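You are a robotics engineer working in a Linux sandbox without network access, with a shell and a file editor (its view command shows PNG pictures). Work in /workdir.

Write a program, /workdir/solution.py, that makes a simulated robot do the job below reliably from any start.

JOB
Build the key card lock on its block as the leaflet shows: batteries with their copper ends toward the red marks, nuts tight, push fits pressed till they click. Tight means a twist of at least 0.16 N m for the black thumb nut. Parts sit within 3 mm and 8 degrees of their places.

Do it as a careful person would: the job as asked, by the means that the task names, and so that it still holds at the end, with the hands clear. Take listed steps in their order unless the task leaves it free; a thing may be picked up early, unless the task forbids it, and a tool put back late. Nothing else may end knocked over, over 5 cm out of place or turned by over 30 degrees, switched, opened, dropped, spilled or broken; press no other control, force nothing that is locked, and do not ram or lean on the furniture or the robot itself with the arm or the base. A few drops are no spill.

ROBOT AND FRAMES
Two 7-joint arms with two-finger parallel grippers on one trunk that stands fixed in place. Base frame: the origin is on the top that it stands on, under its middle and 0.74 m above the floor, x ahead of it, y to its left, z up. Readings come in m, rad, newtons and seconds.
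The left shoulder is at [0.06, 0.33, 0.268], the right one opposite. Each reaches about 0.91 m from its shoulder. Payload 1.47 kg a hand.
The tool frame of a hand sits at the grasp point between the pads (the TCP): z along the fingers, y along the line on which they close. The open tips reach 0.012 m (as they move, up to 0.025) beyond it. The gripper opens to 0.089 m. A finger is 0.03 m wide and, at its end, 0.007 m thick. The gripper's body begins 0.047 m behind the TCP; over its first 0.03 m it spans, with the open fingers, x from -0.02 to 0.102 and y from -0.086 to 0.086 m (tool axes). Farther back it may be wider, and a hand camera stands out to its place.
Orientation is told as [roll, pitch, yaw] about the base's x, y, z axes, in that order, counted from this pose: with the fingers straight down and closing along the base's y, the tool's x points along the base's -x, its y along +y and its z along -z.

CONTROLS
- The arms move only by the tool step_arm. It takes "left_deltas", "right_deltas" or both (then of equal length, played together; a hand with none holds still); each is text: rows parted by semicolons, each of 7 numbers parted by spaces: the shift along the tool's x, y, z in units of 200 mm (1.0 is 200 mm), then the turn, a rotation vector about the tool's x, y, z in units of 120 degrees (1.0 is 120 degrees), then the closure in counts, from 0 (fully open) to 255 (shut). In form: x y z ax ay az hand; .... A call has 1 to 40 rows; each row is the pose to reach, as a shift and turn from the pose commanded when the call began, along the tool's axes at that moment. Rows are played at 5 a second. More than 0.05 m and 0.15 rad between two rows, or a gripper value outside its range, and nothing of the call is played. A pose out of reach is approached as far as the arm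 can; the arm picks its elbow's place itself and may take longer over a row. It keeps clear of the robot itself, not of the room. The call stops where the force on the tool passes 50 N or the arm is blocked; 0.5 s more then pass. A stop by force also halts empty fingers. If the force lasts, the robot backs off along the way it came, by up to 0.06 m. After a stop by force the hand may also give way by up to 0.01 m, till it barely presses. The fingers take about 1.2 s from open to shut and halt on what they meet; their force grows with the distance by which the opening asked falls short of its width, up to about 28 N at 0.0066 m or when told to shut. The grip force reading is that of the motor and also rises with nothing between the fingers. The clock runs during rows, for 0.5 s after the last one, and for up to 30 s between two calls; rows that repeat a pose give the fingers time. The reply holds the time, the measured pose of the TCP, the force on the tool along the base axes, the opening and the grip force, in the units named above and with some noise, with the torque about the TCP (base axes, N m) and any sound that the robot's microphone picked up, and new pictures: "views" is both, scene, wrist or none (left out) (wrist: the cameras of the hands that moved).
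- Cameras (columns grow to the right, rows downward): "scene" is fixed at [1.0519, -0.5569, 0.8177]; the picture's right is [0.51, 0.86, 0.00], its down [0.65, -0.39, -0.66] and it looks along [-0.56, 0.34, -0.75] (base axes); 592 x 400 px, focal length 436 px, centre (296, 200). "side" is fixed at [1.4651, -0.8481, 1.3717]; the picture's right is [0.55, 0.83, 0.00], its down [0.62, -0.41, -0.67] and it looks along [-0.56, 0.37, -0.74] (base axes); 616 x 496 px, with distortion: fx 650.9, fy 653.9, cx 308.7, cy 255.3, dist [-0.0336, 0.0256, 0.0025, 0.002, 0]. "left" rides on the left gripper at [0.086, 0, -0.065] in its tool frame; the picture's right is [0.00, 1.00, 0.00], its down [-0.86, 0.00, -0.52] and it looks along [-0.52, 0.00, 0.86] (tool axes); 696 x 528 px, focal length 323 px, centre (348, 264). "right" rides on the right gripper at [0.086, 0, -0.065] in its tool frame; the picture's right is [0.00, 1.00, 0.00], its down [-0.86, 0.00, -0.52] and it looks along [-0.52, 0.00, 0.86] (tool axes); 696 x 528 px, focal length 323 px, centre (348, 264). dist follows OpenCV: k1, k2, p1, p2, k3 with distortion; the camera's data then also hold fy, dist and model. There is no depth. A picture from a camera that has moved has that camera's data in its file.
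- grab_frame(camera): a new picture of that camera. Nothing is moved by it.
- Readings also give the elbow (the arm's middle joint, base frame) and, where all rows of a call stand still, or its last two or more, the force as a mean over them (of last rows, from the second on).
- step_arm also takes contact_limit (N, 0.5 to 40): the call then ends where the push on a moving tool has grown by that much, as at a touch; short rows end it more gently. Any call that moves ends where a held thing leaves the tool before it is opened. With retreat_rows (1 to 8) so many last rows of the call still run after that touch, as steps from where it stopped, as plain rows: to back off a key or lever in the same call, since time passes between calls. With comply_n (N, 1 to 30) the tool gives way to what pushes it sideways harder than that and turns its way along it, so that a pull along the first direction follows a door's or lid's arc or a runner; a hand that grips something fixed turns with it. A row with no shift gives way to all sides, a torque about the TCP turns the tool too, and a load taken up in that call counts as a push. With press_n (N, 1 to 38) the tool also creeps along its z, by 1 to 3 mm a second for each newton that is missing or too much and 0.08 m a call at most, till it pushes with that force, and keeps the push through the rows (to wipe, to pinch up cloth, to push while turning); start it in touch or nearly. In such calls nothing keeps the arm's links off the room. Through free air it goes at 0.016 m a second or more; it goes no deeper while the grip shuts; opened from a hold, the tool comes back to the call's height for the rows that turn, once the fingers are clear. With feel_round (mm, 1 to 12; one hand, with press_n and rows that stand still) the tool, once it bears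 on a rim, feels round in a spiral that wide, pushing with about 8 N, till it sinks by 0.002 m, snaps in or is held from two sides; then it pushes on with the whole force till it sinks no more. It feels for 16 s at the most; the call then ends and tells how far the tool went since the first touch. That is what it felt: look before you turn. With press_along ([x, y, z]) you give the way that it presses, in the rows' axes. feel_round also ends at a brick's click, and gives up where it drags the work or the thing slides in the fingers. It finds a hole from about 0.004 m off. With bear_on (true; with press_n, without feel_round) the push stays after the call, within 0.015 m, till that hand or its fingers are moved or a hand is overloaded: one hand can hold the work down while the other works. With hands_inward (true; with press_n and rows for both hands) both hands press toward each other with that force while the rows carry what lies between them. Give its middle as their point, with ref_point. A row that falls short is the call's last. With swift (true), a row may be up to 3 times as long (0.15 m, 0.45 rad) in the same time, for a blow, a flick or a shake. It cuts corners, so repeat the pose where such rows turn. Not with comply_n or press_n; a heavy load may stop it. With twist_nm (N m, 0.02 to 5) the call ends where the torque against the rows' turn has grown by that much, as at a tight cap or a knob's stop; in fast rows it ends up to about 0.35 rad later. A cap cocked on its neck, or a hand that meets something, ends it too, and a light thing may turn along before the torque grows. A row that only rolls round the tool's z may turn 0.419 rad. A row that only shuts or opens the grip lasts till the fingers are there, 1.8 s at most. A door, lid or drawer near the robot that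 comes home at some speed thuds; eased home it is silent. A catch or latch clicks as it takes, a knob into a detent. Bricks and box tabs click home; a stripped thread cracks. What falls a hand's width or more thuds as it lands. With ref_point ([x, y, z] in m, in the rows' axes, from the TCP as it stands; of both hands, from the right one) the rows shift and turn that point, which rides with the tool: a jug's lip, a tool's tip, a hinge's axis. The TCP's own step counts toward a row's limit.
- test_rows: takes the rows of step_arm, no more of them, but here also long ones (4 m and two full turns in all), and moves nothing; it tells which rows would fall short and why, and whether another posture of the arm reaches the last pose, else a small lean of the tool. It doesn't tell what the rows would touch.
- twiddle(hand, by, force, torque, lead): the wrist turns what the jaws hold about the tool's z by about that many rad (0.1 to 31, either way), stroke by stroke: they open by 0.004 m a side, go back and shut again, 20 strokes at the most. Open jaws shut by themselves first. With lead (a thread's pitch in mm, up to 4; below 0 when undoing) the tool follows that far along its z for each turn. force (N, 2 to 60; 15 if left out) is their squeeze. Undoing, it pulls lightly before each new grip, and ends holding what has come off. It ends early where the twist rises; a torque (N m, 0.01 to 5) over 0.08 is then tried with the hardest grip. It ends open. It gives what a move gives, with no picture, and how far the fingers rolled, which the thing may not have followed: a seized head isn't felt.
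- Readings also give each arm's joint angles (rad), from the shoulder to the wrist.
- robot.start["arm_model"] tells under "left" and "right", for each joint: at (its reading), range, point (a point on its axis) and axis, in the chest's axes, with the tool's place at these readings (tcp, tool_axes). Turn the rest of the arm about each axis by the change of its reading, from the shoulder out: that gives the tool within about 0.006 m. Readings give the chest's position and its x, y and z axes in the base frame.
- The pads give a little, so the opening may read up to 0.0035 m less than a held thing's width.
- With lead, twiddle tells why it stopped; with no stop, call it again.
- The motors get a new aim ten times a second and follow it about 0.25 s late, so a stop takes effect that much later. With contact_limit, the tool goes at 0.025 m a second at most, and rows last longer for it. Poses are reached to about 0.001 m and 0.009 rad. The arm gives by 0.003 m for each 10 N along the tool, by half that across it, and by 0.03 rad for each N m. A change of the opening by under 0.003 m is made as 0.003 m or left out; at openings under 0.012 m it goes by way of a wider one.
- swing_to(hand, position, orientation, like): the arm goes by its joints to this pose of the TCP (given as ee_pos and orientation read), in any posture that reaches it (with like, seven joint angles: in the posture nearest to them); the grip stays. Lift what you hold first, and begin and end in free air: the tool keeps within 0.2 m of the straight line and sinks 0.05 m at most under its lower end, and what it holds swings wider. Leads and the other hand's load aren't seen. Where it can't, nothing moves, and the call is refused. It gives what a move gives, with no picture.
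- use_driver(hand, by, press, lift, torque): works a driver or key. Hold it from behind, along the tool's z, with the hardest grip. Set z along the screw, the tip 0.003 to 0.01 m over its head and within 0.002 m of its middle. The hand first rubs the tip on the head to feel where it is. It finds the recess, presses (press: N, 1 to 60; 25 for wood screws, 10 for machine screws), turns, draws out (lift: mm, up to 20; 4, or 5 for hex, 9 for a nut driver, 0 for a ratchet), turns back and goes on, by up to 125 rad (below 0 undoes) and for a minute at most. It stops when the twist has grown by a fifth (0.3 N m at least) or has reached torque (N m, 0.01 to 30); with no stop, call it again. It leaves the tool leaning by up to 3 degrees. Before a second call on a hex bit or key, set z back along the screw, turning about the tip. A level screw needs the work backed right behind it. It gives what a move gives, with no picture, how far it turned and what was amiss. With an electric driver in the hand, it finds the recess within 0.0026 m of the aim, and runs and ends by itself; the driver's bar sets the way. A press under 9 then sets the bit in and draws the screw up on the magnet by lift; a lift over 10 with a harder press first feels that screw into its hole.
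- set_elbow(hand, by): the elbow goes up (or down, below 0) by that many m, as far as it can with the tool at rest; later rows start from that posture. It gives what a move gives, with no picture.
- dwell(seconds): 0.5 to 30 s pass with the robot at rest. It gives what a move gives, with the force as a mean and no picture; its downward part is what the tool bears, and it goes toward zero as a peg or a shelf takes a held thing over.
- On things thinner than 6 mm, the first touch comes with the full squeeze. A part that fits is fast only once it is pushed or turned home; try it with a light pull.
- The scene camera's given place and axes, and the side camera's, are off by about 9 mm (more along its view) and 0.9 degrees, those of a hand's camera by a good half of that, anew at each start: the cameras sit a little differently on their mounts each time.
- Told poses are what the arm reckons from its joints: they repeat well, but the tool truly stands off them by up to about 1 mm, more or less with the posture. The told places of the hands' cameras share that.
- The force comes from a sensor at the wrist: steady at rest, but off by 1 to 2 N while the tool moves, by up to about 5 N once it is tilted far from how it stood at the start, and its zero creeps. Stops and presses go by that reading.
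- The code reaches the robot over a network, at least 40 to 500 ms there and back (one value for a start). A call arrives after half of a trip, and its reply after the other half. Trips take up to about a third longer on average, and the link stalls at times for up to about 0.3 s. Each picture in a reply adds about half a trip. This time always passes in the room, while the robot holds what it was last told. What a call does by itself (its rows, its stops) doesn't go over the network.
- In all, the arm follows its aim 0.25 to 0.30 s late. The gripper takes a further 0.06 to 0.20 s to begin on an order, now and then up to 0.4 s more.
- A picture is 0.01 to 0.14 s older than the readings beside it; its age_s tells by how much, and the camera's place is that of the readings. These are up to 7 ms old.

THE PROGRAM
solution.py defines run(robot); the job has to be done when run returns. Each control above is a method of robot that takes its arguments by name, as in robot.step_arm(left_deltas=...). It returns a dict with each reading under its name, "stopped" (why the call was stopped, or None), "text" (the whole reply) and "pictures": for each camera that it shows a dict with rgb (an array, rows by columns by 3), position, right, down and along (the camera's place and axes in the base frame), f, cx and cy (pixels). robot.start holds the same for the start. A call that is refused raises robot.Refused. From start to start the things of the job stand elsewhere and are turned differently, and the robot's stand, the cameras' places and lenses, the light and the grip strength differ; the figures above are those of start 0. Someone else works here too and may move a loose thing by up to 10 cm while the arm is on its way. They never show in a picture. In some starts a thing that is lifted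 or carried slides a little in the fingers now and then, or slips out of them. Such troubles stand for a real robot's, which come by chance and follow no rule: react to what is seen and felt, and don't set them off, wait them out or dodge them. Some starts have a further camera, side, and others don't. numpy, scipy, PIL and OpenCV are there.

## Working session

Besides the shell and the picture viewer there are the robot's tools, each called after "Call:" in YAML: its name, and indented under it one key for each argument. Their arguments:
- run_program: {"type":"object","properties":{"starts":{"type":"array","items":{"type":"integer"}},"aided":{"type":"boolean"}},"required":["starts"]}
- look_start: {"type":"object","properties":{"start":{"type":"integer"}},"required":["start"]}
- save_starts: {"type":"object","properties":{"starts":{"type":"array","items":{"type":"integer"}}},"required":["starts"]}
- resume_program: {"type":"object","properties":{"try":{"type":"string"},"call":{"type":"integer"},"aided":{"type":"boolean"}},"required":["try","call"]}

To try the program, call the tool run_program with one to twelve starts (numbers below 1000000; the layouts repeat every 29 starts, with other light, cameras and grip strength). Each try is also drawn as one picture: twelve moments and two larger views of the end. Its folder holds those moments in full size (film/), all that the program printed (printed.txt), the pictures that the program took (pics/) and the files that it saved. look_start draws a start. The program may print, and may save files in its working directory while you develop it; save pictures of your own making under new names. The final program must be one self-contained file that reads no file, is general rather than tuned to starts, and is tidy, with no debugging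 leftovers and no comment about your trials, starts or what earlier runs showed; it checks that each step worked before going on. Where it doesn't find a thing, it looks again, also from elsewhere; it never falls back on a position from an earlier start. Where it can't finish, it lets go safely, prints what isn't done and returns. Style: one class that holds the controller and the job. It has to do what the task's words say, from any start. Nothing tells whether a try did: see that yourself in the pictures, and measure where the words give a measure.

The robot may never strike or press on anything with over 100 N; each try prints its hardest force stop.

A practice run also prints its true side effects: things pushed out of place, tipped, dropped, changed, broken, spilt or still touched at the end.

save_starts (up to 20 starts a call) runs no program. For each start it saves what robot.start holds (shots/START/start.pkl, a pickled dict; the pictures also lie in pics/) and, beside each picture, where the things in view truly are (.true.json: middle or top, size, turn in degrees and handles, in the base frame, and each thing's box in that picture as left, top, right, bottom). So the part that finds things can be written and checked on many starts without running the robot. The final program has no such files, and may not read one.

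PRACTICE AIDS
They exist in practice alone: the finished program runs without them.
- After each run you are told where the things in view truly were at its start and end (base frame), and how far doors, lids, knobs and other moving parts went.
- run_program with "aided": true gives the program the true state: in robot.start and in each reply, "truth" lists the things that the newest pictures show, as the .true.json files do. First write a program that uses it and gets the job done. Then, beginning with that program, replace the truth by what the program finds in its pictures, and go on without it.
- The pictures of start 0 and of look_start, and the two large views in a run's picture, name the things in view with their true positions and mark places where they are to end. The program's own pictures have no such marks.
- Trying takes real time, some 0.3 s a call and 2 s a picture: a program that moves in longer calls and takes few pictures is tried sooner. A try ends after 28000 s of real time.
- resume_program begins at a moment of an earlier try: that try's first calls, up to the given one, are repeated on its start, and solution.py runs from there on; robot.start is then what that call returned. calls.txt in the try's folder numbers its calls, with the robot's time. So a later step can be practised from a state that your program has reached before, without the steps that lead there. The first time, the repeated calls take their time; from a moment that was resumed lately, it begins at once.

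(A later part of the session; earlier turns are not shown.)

```bash
cd /workdir && for d in runs/025_* runs/03[01]_*; do echo -n "${d#runs/} "; grep FINAL $d/dev.txt | tr '|' '\n' | grep "lever\|spindle\|follower\|cover\|turn" | tr '\n' '|' | sed 's/FINAL//'; echo; done | grep lever; cat dev/x4.py | head -70
```

```text
025_start103  follower 0.5 -0.6 0.3 y-1 t2 | spindle 1.0 -2.7 0.8 y-1 t6 | cover 1.0 -1.0 -0.3 y-1 t0 | lever 1.1 -6.1 -4.7 y-1 t6 | turn 0.0 -0.4 0.3 y0 t0|
025_start104  follower -0.2 0.5 0.3 y0 t3 | spindle 0.1 -1.9 0.8 y0 t6 | cover -0.1 -1.0 -0.3 y0 t0 | lever -0.5 -5.4 -4.7 y0 t6 | turn -0.6 0.4 0.3 y0 t0|
025_start105  follower 0.9 -0.2 0.3 y0 t3 | spindle 1.2 -1.6 0.8 y0 t7 | cover 1.0 -0.2 -0.3 y0 t0 | lever 0.5 -6.1 -4.7 y0 t7 | turn 0.5 -0.2 0.3 y0 t0|
025_start106  follower -0.3 0.6 0.3 y0 t3 | spindle -0.2 -1.6 0.8 y0 t6 | cover -1.2 -0.8 -0.3 y0 t0 | lever -0.0 -6.1 -4.7 y0 t6 | turn 0.1 0.3 0.3 y0 t0|
025_start107  follower -0.1 -0.8 0.3 y0 t3 | spindle 0.3 -2.4 0.8 y0 t7 | cover 0.0 0.0 -0.3 y0 t0 | lever -0.2 -7.0 -4.7 y0 t7 | turn -0.3 -0.4 0.3 y0 t0|
025_start108  follower 0.1 0.8 0.3 y0 t3 | spindle 0.3 -1.3 0.8 y0 t6 | cover 0.0 -0.0 -0.3 y0 t0 | lever 0.3 -5.4 -4.7 y0 t6 | turn 0.3 1.0 0.3 y0 t0|
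025_start110  follower 0.3 0.6 0.3 y0 t3 | spindle 0.6 -1.1 0.8 y0 t6 | cover 1.0 -0.1 -0.3 y0 t0 | lever 0.2 -5.8 -4.7 y0 t6 | turn 0.2 1.2 0.3 y1 t0|
025_start112  follower -0.5 0.4 0.3 y0 t3 | spindle -0.0 -1.7 0.8 y0 t7 | cover 1.0 -0.0 -0.3 y0 t0 | lever 0.1 -6.1 -4.7 y0 t7 | turn 0.0 0.6 0.3 y0 t0|
025_start114  follower -0.2 -0.1 0.3 y0 t3 | spindle 0.1 -2.7 0.8 y0 t7 | cover 0.0 0.0 -0.3 y0 t0 | lever 0.6 -7.2 -4.7 y0 t7 | turn -0.5 0.0 0.3 y0 t0|
025_start115  follower -0.5 -1.0 0.3 y0 t3 | spindle -0.0 -3.0 0.8 y0 t6 | cover 0.0 0.0 -0.3 y0 t0 | lever -1.0 -6.3 -4.7 y0 t6 | turn 0.0 -1.0 0.3 y0 t0|
030_start144  follower 0.5 0.0 0.3 y-1 t2 | spindle -0.0 -2.0 0.8 y89 t6 | cover 1.0 0.0 -0.3 y-1 t0 | lever -2.0 -6.3 -4.7 y-1 t6 | turn 0.0 -1.0 0.3 y-1 t0|
030_start150  follower -1.2 1.0 0.3 y1 t2 | spindle -0.6 -0.4 0.8 y1 t6 | cover -1.0 -0.1 -0.3 y0 t0 | lever -0.0 -4.9 -4.7 y1 t6 | turn -0.6 1.0 0.3 y0 t0|
030_start154  follower -0.4 0.6 0.3 y-1 t0 | spindle -0.5 -1.6 0.8 y-1 t4 | cover 1.0 0.2 -0.3 y-1 t0 | lever -1.6 -4.8 -2.6 y-1 t4 | turn -0.2 -0.5 0.3 y0 t0|
030_start165  follower -0.1 -0.8 0.3 y-1 t1 | spindle -0.7 -2.3 0.8 y-1 t5 | cover 0.0 0.0 -0.3 y0 t0 | lever -1.1 -5.9 -3.7 y-1 t5 | turn -0.3 -0.4 0.3 y-1 t0|
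030_start167  follower -0.1 0.8 0.3 y0 t1 | spindle 0.0 -0.7 0.8 y0 t4 | cover 0.3 -1.0 -0.3 y0 t0 | lever 0.1 -4.0 -3.7 y0 t4 | turn 0.0 1.1 0.3 y0 t0|
031_start151  follower 0.1 -1.2 0.3 y0 t1 | spindle 0.8 -2.6 0.8 y0 t4 | cover 0.1 -1.0 -0.3 y-1 t0 | lever 0.1 -5.3 -3.7 y0 t4 | turn -0.1 -1.6 0.3 y0 t0|
031_start152  follower 0.6 1.2 0.3 y1 t2 | spindle 0.7 -0.6 0.8 y1 t5 | cover 0.0 0.0 -0.3 y0 t0 | lever 1.4 -5.1 -3.7 y1 t5 | turn 0.3 1.1 0.3 y0 t0|
031_start169  follower 0.5 -0.6 0.3 y1 t1 | spindle 1.0 -1.7 0.8 y1 t5 | cover 1.0 -0.0 -0.3 y0 t0 | lever 1.1 -5.1 -3.7 y1 t5 | turn 0.0 -0.4 0.3 y0 t0|
031_start171  follower 0.0 1.4 0.3 y0 t1 | spindle -0.3 0.0 0.8 y0 t5 | cover 1.0 0.1 -0.3 y0 t0 | lever 1.0 -3.5 -3.7 y0 t5 | turn -0.2 1.8 0.3 y0 t0|
031_start175  follower -0.1 1.4 0.3 y-1 t1 | spindle 0.1 -0.5 0.8 y-1 t5 | cover 0.0 0.0 -0.3 y1 t0 | lever -0.9 -4.3 -3.7 y-1 t5 | turn -0.2 0.5 0.3 y0 t0|
031_start178  follower 0.3 0.6 0.3 y0 t0 | spindle 0.6 -1.1 0.8 y0 t4 | cover 0.0 0.0 -0.3 y0 t0 | lever 0.5 -3.9 -2.6 y0 t4 | turn -0.1 -0.8 0.3 y0 t0|
031_start179  follower -0.2 1.1 0.3 y1 t1 | spindle 0.4 -0.3 0.8 y1 t5 | cover -0.0 0.0 -0.3 y0 t0 | lever 0.9 -3.8 -3.7 y1 t5 | turn -0.6 1.0 0.3 y1 t0|

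def slot():
    for k in range(100):
        try: os.mkdir(f'/tmp/slots/{k}'); return k
        except FileExistsError: pass

class X(Dev):
    ingrip = shift = False
    def insert(s, part):
        super().insert(part)
        if part.name == 'cover' and s.shift:
            s.move(s.over(part, s.height(part), (0, 0.002)), 0.001); s.where('shifted')
        if part.name == 'lever' and s.ingrip:
            s.push_home()

    def gauge(s, label, go=True):
        lever = [p for p in s.parts if p.name == 'lever'][0]; cover = [p for p in s.parts if p.name == 'cover'][0]
        if go: s.move(raised(s.arm.aim, 0.03))
        views = s.look_at(apply(s.block, (0.099, -0.03, 0.09)), 0.19, 0.15, s.block[:3, :3] @ (0, -0.7, 0)) if go else [s.look()]
        lever.frame = s.block @ lever.seat @ DROOP
        s.measure_block(views)
        c = plain_fit(views, cover.shape, s.block @ cover.seat, s.things(cover), (0.002, 0.002, 0, 0, 0, 0.01))
        f = plain_fit(views, lever.shape, lever.frame, s.things(lever), (0.002, 0.003, 0.001, 0.1, 0.01, 0.05))
        T = things_of(s.robot.truth); b = [t for t in T if t['name'] == 'lock test block'][0]; out = []
        for t in T:
            n = TRUE_NAMES.get(t['name'])
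            if n in ('follower', 'spindle', 'cover', 'lever'):
                d = (apply(inv(true_frame(b, BLOCK)), t['centre']) - apply(KINDS[n].seats[0], SHAPES[n].centre)) / MM
                out.append('%s %.1f %.1f %.1f y%d t%d' % (n[0], *d, t['yaw'] - b['yaw'], t['tilt']) + (' %s' % t['foot_top_z'] if n == 'lever' else ''))
        log('GAUGE', label, show(f.frame, s.block @ lever.seat), 'cov %.1f' % (apply(inv(s.block) @ c.frame, (0.099, 0, 0))[1] / MM), '|'.join(out))

    def lift(s, lever, tilt, y):
        lever.frame = s.block @ lever.seat @ pose((0, -2.5 * MM, 0.8 * MM), (6 * DEG, 0, 0))
        plan = s.plan(lever, [lever.frame], 0)
        s.hover(lever, plan); s.measure_block([s.look()])
        if s.reach_round(lever, plan):
            s.set_opening(plan.grip.width - 0.006)
            s.play(line(s.arm.aim, s.block @ lever.seat @ pose((0, y * MM, 0), (tilt * DEG, 0, 0)) @ plan.grasp, 0.001, 0.01)); s.play([s.arm.aim] * 2); s.where('lifted')
        s.release()

def run(robot):
    import traceback
    try:
        k = slot() % 5; d = X(robot); d.ingrip, d.shift = k in (1, 3), k in (2, 3)
        if k == 4: KINDS['lever'].button[1] = 0.005
        log('VARIANT', 'ABCDE'[k])
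        d.clear_the_view(); d.find_block(); d.find_parts()
        for name in ('follower', 'spindle', 'cover', 'nut', 'lever'):
            lever = d.complete(name, KINDS[name].seats[-1]); d.measure_seated(lever)
        d.gauge('first'); d.note(d.robot.dwell(seconds=20)); d.gauge('wait ', False)
        d.lift(lever, 0, 1.5); d.gauge('lift0')
        d.clicked = False; KINDS['lever'].button[1] = 0; d.push_home = lambda: (d.press(15), d.press(30), d.ease())
        d.poke(lever); d.gauge('poked')
        d.lift(lever, 3, 0.5); d.gauge('lift3'); d.note(d.robot.dwell(seconds=20)); d.gauge('wait ', False)
        log('END', d.reply['time_s'])
    except Exception:
        log(traceback.format_exc()); print('EXC')
```

```bash
cd /workdir && wc -l dev/s*.py solution.py
```

```text
   221 dev/s1_geo.py
   247 dev/s2_kit.py
   214 dev/s3_vision.py
   165 dev/s3b_find.py
   128 dev/s3c_askew.py
   143 dev/s4_arm.py
   822 dev/s5_job.py
     4 dev/s6_run.py
    11 dev/sheet.py
  1940 dev/sol.py
  1944 solution.py
  5839 total
```

```bash
cd /workdir && cat dev/s2_kit.py
```

```text
# ---------------------------------------------------------------- the kit and the gripper

MAT = (-0.395, 0.395), (-0.235, 0.085)
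MAT_TOP = 0.008
BOTH = (-1, 1)
GOLDEN_ANGLE = 137.5 * DEG
STUDS = (-149.1, 39)
PITCH = 0.8 * MM
THREAD = 6 * 2 * np.pi
DROOP = pose((0, -2.5 * MM, 0.8 * MM), (6 * DEG, 0, 0))

BLOCK = make_shape([
    box(-179.4, 179.4, -47.35, 47.35, 0, 39.9, 'wood', 0.3), box(-157.8, 157.8, -25, 25, 39.9, 43.2, 'plate', 0.6),
    *rim(-140.2, -14.3, 23.6, 3.5, 43.2, 47, 'plate', 0.5), *rim(16.2, 27.85, 15.2, 2.7, 43.2, 50.05, 'black', 2),
    *rim(46.2, 67.85, 18.9, 2.5, 43.2, 47.5, 'plate'), cylinder(2, 99, 0, 16.3, 43.2, 46.7, 'plate'),
    *[cylinder(2, -2, 16 * side, 2.7, 43.2, 49.9, 'brass') for side in BOTH],
    *[cylinder(2, 78.6, 7.15 * side, 1.9, 43.2, 54.8, 'plate') for side in BOTH],
    *[cylinder(2, x, 0, 4.4, 43.2, 71, 'plate') for x in STUDS],
    *[cylinder(2, x, 0, 2.35, 71, 84.5, 'steel') for x in STUDS], cylinder(2, 138, 0, 2.95, 43.2, 82.4, 'steel')])

SHAPES = {
    'holder': make_shape([
        box(-59.3, 59.3, -19.5, 19.5, 0, 3.7, 'black'), box(-2, 2, -19.5, 19.5, 0, 15.1, 'black'),
        box(-59.3, 59.3, -0.9, 0.9, 0, 10, 'black'), box(54.7, 59.3, -19.5, 19.5, 15.1, 15.4, 'red'),
        *[box(54.7 * end, 59.3 * end, -19.5, 19.5, 0, 15.1, 'black') for end in BOTH],
        *[box(x0, x1, 17.2 * side, 19.5 * side, 0, 10.3, 'black') for side in BOTH
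          for x0, x1 in ((-59.3, -41), (-16.4, 16.4), (41, 59.3))],
        *[box(x - dx, x + dx, 9.05 * side - dy, 9.05 * side + dy, 3.7, top, paint) for side in BOTH
          for x in (-16.1, 41) for dx, dy, top, paint in ((8, 4.35, 3.75, 'red'), (4, 1, 3.8, 'white'),
                                                          (1, 4, 3.8, 'white'))],
        *[box(x - 3.5, x + 3.5, 8.05 * side, 10.05 * side, 3.7, 3.8, 'white') for side in BOTH
          for x in (-43.2, 13.9)]]),
    'battery': make_shape([
        cylinder(0, 0, 7.1, 6.85, -24.8, 10, 'blue'), cylinder(0, 0, 7.1, 6.85, 10, 22.3, 'copper'),
        cylinder(0, 0, 7.1, 6.7, 22.3, 23.05, 'blue', 0.3), cylinder(0, 0, 7.1, 2.5, 23.05, 24.8, 'steel', 0)]),
    'reader': make_shape([
        box(-17.9, 17.9, -20.9, 20.9, 8.2, 9.8, 'green'), box(-14.9, 4.6, -10.85, 10.85, 9.8, 20.6, 'steel'),
        box(8.5, 13.5, -12, 12, 2, 8.2, 'black', 0),
        *[box(x - 2.5, x + 2.5, 14 * side, 18 * side, 9.8, 11, 'black') for side in BOTH for x in (-10.6, -1.6)]]),
    'motor': make_shape([
        box(-7.9, 7.9, -16, 16, 0, 3.2, 'orange'), box(-7.95, 7.95, -16, -4.1, 3.2, 17.5, 'orange'),
        box(-7, 7, -4.1, 15, 3.2, 14.8, 'steel', 0.2)]),
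    'follower': make_shape([
        cylinder(2, 0, 0, 12.8, 0, 13, 'brass'), box(-23.8, -11.5, -3.85, 3.85, 5, 13, 'brass', 2),
        box(-4.1, 4.1, -4.1, 4.1, -0.02, 13.02, 'hole', 0.5)]),
    'spindle': make_shape([box(-4, 4, -4, 4, 0, 50.1, 'steel'), cylinder(2, 0, 0, 8.3, 22.4, 26.1, 'steel')]),
    'cover': make_shape([
        box(-161.9, 161.9, -28.85, 28.85, 0, 34.1, 'bronze'), box(-79.9, 9.8, -21.8, 21.8, 34, 34.5, 'black'),
        cylinder(2, -35, 0, 5.85, 34, 34.55, 'white'), box(-73, -70.8, -9, 9, 34, 34.55, 'green'),
        *[cylinder(2, x, 0, radius, 34, 34.12, 'black')
          for x, radius in zip((*STUDS, 99, 138), (3.3, 3.3, 6.5, 3.9))]]),
    'nut': make_shape([cylinder(2, 0, 0, 11.15, 0, 11.4, 'grey'), cylinder(2, 0, 0, 10.2, 11.4, 12.7, 'grey'),
                       cylinder(2, 0, 0, 9.1, 12.7, 13.9, 'grey')]),
    'turn': make_shape([cylinder(2, 0, 0, 12.85, 0, 8.9, 'steel'),
                        box(-12.55, 12.55, -3.25, 3.25, 8.9, 22.5, 'steel')]),
    'lever': make_shape([cylinder(2, 0, 0, 11.9, 0, 19, 'steel'), cylinder(2, 0, 0, 10, 19, 42.3, 'steel'),
                         cylinder(1, 0, 33, 9, -107.2, 0, 'steel')]),
}

# the wooden rests on which some parts lie ready, in the frames of these parts
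RESTS = {
    'battery': make_shape([box(15 * end, 23 * end, 7.8 * side, 10.7 * side, 0, 3, 'pine', 0.1)
                           for end in BOTH for side in BOTH]),
    'reader': make_shape([box(x - 3, x + 3, -15, 15, 0, 8, 'pine', 0.1) for x in (-14.3, 3.7)]),
    'spindle': make_shape([box(-10.7, 10.7, -10.7, 10.7, 0, 18, 'pine')]),
    'lever': make_shape([box(-15, 15, -99, -87, 0, 24, 'pine', 0.1)]),
}
ON_RESTS = {name: make_shape(SHAPES[name].solids + rest.solids) for name, rest in RESTS.items()}


def without_rests(scene, name):
    return [(shape, frame) for shape, frame in scene if shape is not RESTS.get(name)]


# the room behind the block that is left to the leaflet on its stand, in the block's frame
LEAFLET = make_shape([box(-420, 420, 100 + 0.56 * z, 440, z - 8, z + 22, 'white') for z in range(0, 270, 30)], 25 * MM)
COLUMN = make_shape([cylinder(2, 0, 0, 70, 0, 330, 'white')], 15 * MM)


def make_grip(closing, *bounds, spin=None, cost=0):
    """The pads meet the faces of a box that lie across the closing axis; they may be spun about a round axis."""
    low, high = np.sort(np.reshape(bounds, (3, 2))).T * MM
    half = (high - low) / 2 * (1 - np.eye(3)[closing])
    patch = np.stack(np.meshgrid(*(np.linspace(-size, size, 7 if size else 1) for size in half)), -1).reshape(-1, 3)
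    return SimpleNamespace(centre=(low + high) / 2, width=(high - low)[closing], closing=np.eye(3)[closing],
                           patch=patch, spin=None if spin is None else np.eye(3)[spin], cost=cost)


def make_kind(seats, floor, entry, entered, grips, spare, button=None, alike=(2, 1), sprung=0, slack=9, lean=61):
    """How a kind of part goes on.

    The fingertips stay above floor. The part can first meet its seat when it is entry above it, and it has found
    its way in once it is less than entered above it. The spare grips only serve to right a part or to free it.
    A push fit is pressed at its button, and springs may hold it up by sprung till then. alike is an axis and the
    number of turns about it after which the part is the same. To let go of it, the fingers open by slack.
    At the seat, the tool slants by less than lean."""
    return SimpleNamespace(
        seats=[pose(np.array(seat) * MM) for seat in seats], grips=grips, spare=spare, floor=floor * MM,
        entry=entry * MM, entered=entered * MM, button=button and np.array(button) * MM,
        alike=[rot(np.eye(3)[alike[0]] * 2 * np.pi * k / alike[1]) for k in range(alike[1])],
        yaws=alike[1] if alike[0] == 2 else 1, sprung=sprung * MM, slack=slack * MM, lean=lean * DEG)


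# in the order of the leaflet
KINDS = {
    'holder': make_kind(
        [(-77, 0, 43.2)], floor=5, entry=4, entered=2.4, button=(0, 0, 15.1),
        grips=[make_grip(1, -12, 12, -19.6, 19.6, 7, 15)],
        spare=[make_grip(0, -2, 2, -12, 12, 12, 15, cost=2), make_grip(2, -2, 2, -17, 17, 0, 15.1),
               *(make_grip(1, 44 * end, 58 * end, -19.6, 19.6, 7, 15) for end in BOTH)]),
    'battery': make_kind(
        [(-77 + x, y, 47) for y in (-9.05, 9.05) for x in (-28.4, 28.4)], floor=-3, entry=12, entered=8.5,
        button=(0, 0, 13.6), alike=(0, 24), sprung=7.5, slack=5,
        grips=[make_grip(1, -7, 7, -6.9, 6.9, 7, 7, spin=0)],
        spare=[make_grip(0, -24.8, 24.8, -1.5, 1.5, 5.5, 8.5)]),
    'reader': make_kind(
        [(11, 0, 42)], floor=3.8, entry=8, entered=6.7, button=(0, 0, 20.6),
        grips=[make_grip(1, 4, 18, -20.9, 20.9, 7, 9.8)],
        spare=[make_grip(1, -14, 4, -10.85, 10.85, 14, 20), make_grip(0, -14.9, 4.6, -10, 10, 14, 20),
               make_grip(1, -18, -4, -20.9, 20.9, 8, 10)]),
    'motor': make_kind(
        [(57, 0, 43.2)], floor=6, entry=5, entered=1.9, button=(0, -9, 17.5),
        grips=[make_grip(1, -7, 7, -16, 16, 9, 15)],
        spare=[make_grip(1, -7, 7, -16, 16, 0, 8), make_grip(0, -7.95, 7.95, -15, -3, 2, 16)]),
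    'follower': make_kind(
        [(99, 0, 43.2)], floor=4.5, entry=7, entered=1,
        grips=[make_grip(1, 0, 0, -12.9, 12.9, 6, 13)],
        spare=[make_grip(1, 0, 0, -12.9, 12.9, 1, 12, spin=2), make_grip(2, -10, 10, -10, 10, 0, 13)]),
    'spindle': make_kind(
        [(99, 0, 43.2)], floor=15, entry=14, entered=4, alike=(2, 4),
        grips=[make_grip(axis, -4, 4, -4, 4, 32, 50) for axis in (0, 1)],
        spare=[make_grip(1, 0, 0, -8.3, 8.3, 22.4, 26.1, spin=2), make_grip(2, -3, 3, -3, 3, 0, 50.5, cost=4)]),
    'cover': make_kind(
        [(0, 0, 40)], floor=8, entry=55, entered=1.2,
        grips=[make_grip(1, -12, 12, -29, 29, 14, 32)],
        spare=[make_grip(1, -12, 12, -29, 29, 2, 20), make_grip(2, -12, 12, -29, 29, 0, 34)]),
    'nut': make_kind(
        [(x, 0, 74) for x in STUDS], floor=3.5, entry=11, entered=6.5, alike=(2, 12), lean=1,
        grips=[make_grip(1, 0, 0, -10.9, 10.9, 5, 11.5, spin=2)],
        spare=[make_grip(1, 0, 0, -10.9, 10.9, 0, 6, spin=2), make_grip(2, -8, 8, -8, 8, 0, 13.9)]),
    'turn': make_kind(
        [(138, 0, 74.5)], floor=10.5, entry=9, entered=5, button=(0, 0, 22.5), alike=(2, 2),
        grips=[make_grip(1, -12, 12, -4, 4, 13, 23)],
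        spare=[make_grip(0, -12.8, 12.8, -2, 2, 3, 20)]),
    'lever': make_kind(
        [(99, 0, 74.5)], floor=6, entry=20, entered=8, button=(0, 0, 42.3), lean=91,
        grips=[make_grip(0, -8.8, 8.8, -41, -17, 33, 33, spin=1),
               make_grip(0, -8.8, 8.8, -72, -48, 33, 33, spin=1, cost=3)],
        spare=[make_grip(1, 0, 0, -11.9, 11.9, 2, 14)]),
}
EASIEST_SEEN_FIRST = 'cover', 'holder', 'lever', 'battery', 'reader', 'motor', 'follower', 'nut', 'turn', 'spindle'


def margin(block, points):
    """How far these points lie inside the mat's edge."""
    return ((MAT - apply(inv(block), points)[..., :2, None]) * BOTH).min((-2, -1))


def heights(block, points):
    """How high these points are above the mat or, beside it, above the table."""
    return points[:, 2] - MAT_TOP * (block is None or margin(block, points) > -MM)


def ground_gap(shape, frame):
    return apply(frame, shape.outline)[:, 2].min() - MAT_TOP


def on_mat(shape, frame):
    return raised(frame, -ground_gap(shape, frame))


def lie(name, up):
    """The pose in which a part rests on the bare mat with this direction of its own upward."""
    turned = pose(turn=Rotation.align_vectors([(0, 0, 1)], [up])[0].as_matrix()) @ pose(-SHAPES[name].centre)
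    return on_mat(SHAPES[name], turned)


# how parts can lie when they are off their rests or have fallen over, the most upright first
UPWARD = {
    'holder': [(0, 0, 1), (0, 1, 0), (0, -1, 0)],
    'reader': [(0.23, 0, 0.97), (0.97, 0, -0.25), (0, 0, -1)],
    'motor': [(0, 0, 1), (1, 0, 0), (-1, 0, 0), (0, -0.14, -1)],
    'follower': [(0, 0, 1), (-1, 0, 0), (0, 0, -1)],
    'spindle': [(0, 0, 1), (1, 0, 0)],
    'cover': [(0, 0, 1), (0, 1, 0), (0, -1, 0), (0, 0, -1)],
    'nut': [(0, 0, 1), (1, 0, 0), (0, 0, -1)],
    'turn': [(0, 0, 1), (0, 0.82, -0.58)],
    'lever': [(0, 0.24, 0.97), (1, 0.02, 0), (-1, 0.02, 0), (0, 0, -1)],
}
LIES = {name: [lie(name, up) for up in UPWARD.get(name, [(0, 0, 1)])] for name in KINDS}


def settled(name, frame):
    """A part's pose, turned about its middle into the nearest of the ways in which it can lie."""
    ups = [frame[:3, :3] @ alike @ rest[2, :3] for rest in LIES[name] for alike in KINDS[name].alike]
    turn = Rotation.align_vectors([(0, 0, 1)], [max(ups, key=lambda up: up[2])])[0].as_matrix()
    middle = apply(frame, SHAPES[name].centre)
    return pose(middle, turn) @ pose(-middle) @ frame


def toppling(name, rest, up):
    """Poses between a way to lie and another upward direction, from which a part topples into that way to lie."""
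    axis = np.cross(rest[2, :3], up)
    for angle in np.array([15, 25, 35, 45]) * DEG if abs(up @ rest[2, :3]) < 0.75 else []:
        frame = lie(name, rot(angle * axis / np.linalg.norm(axis)) @ rest[2, :3])
        points = apply(frame, SHAPES[name].outline)
        if points[points[:, 2].argmin()] @ np.cross(frame[:3, :3] @ axis, (0, 0, 1)) < -MM:
            yield frame


def better_lies(name, frame, near_side):
    """Poses in which to set down a part so that it comes to lie more upright than it does, the best first.

    A fallen lever is rolled instead, till that side is up which the hand can get at on the block."""
    up = frame[2, :3]
    if name == 'lever':
        ways = [(near_side, 0.02, 0), (0, 0, -1)] * bool(max(up[2], up[0] * near_side) < 0.9)
        return [lie(name, way) for way in ways if up @ way < 0.9]
    return [halt for rest in LIES[name] if rest[2, 2] > up[2] + 0.02 for halt in (rest, *toppling(name, rest, up))]


def yaws_alike(name, frame):
    """In how many turns about the vertical a part that lies so looks the same."""
    return KINDS[name].yaws if abs(frame[2, 2]) > 0.99 else 1


FULL_OPENING = 0.0888
CAMERA = pose((0.086, 0, -0.065), np.array([[0, -0.855, -0.518], [1, 0, 0], [0, -0.518, 0.855]]))


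def tip_reach(opening):
    """How far the fingertips, which swing on links, stand beyond the tool's point at this opening."""
    return np.sqrt(0.055 ** 2 - (opening / 2 - 0.009) ** 2) - 0.0296


@lru_cache(maxsize=None)
def gripper_shape(opening_mm):
    y, tip = opening_mm / 2, tip_reach(opening_mm * MM) / MM
    solids = [box(-29, 30, -53, 53, -150, -45, 'white'), box(72, 108, -16, 16, -97, -62, 'black')]
    for s in BOTH:
        solids += [box(-15, 15, s * y, s * (y + 7), tip - 38, tip, 'black'),
                   box(-9, 9, s * (y + 7), s * (y + 12.5), tip - 40, tip - 9, 'black'),
                   box(-15, 15, s * y, s * (y + 22), tip - 70, tip - 36, 'black'),
                   box(-9, 9, s * y, s * (y + 50), tip - 80, tip - 54, 'black')]
    return make_shape(solids, 5 * MM)
```

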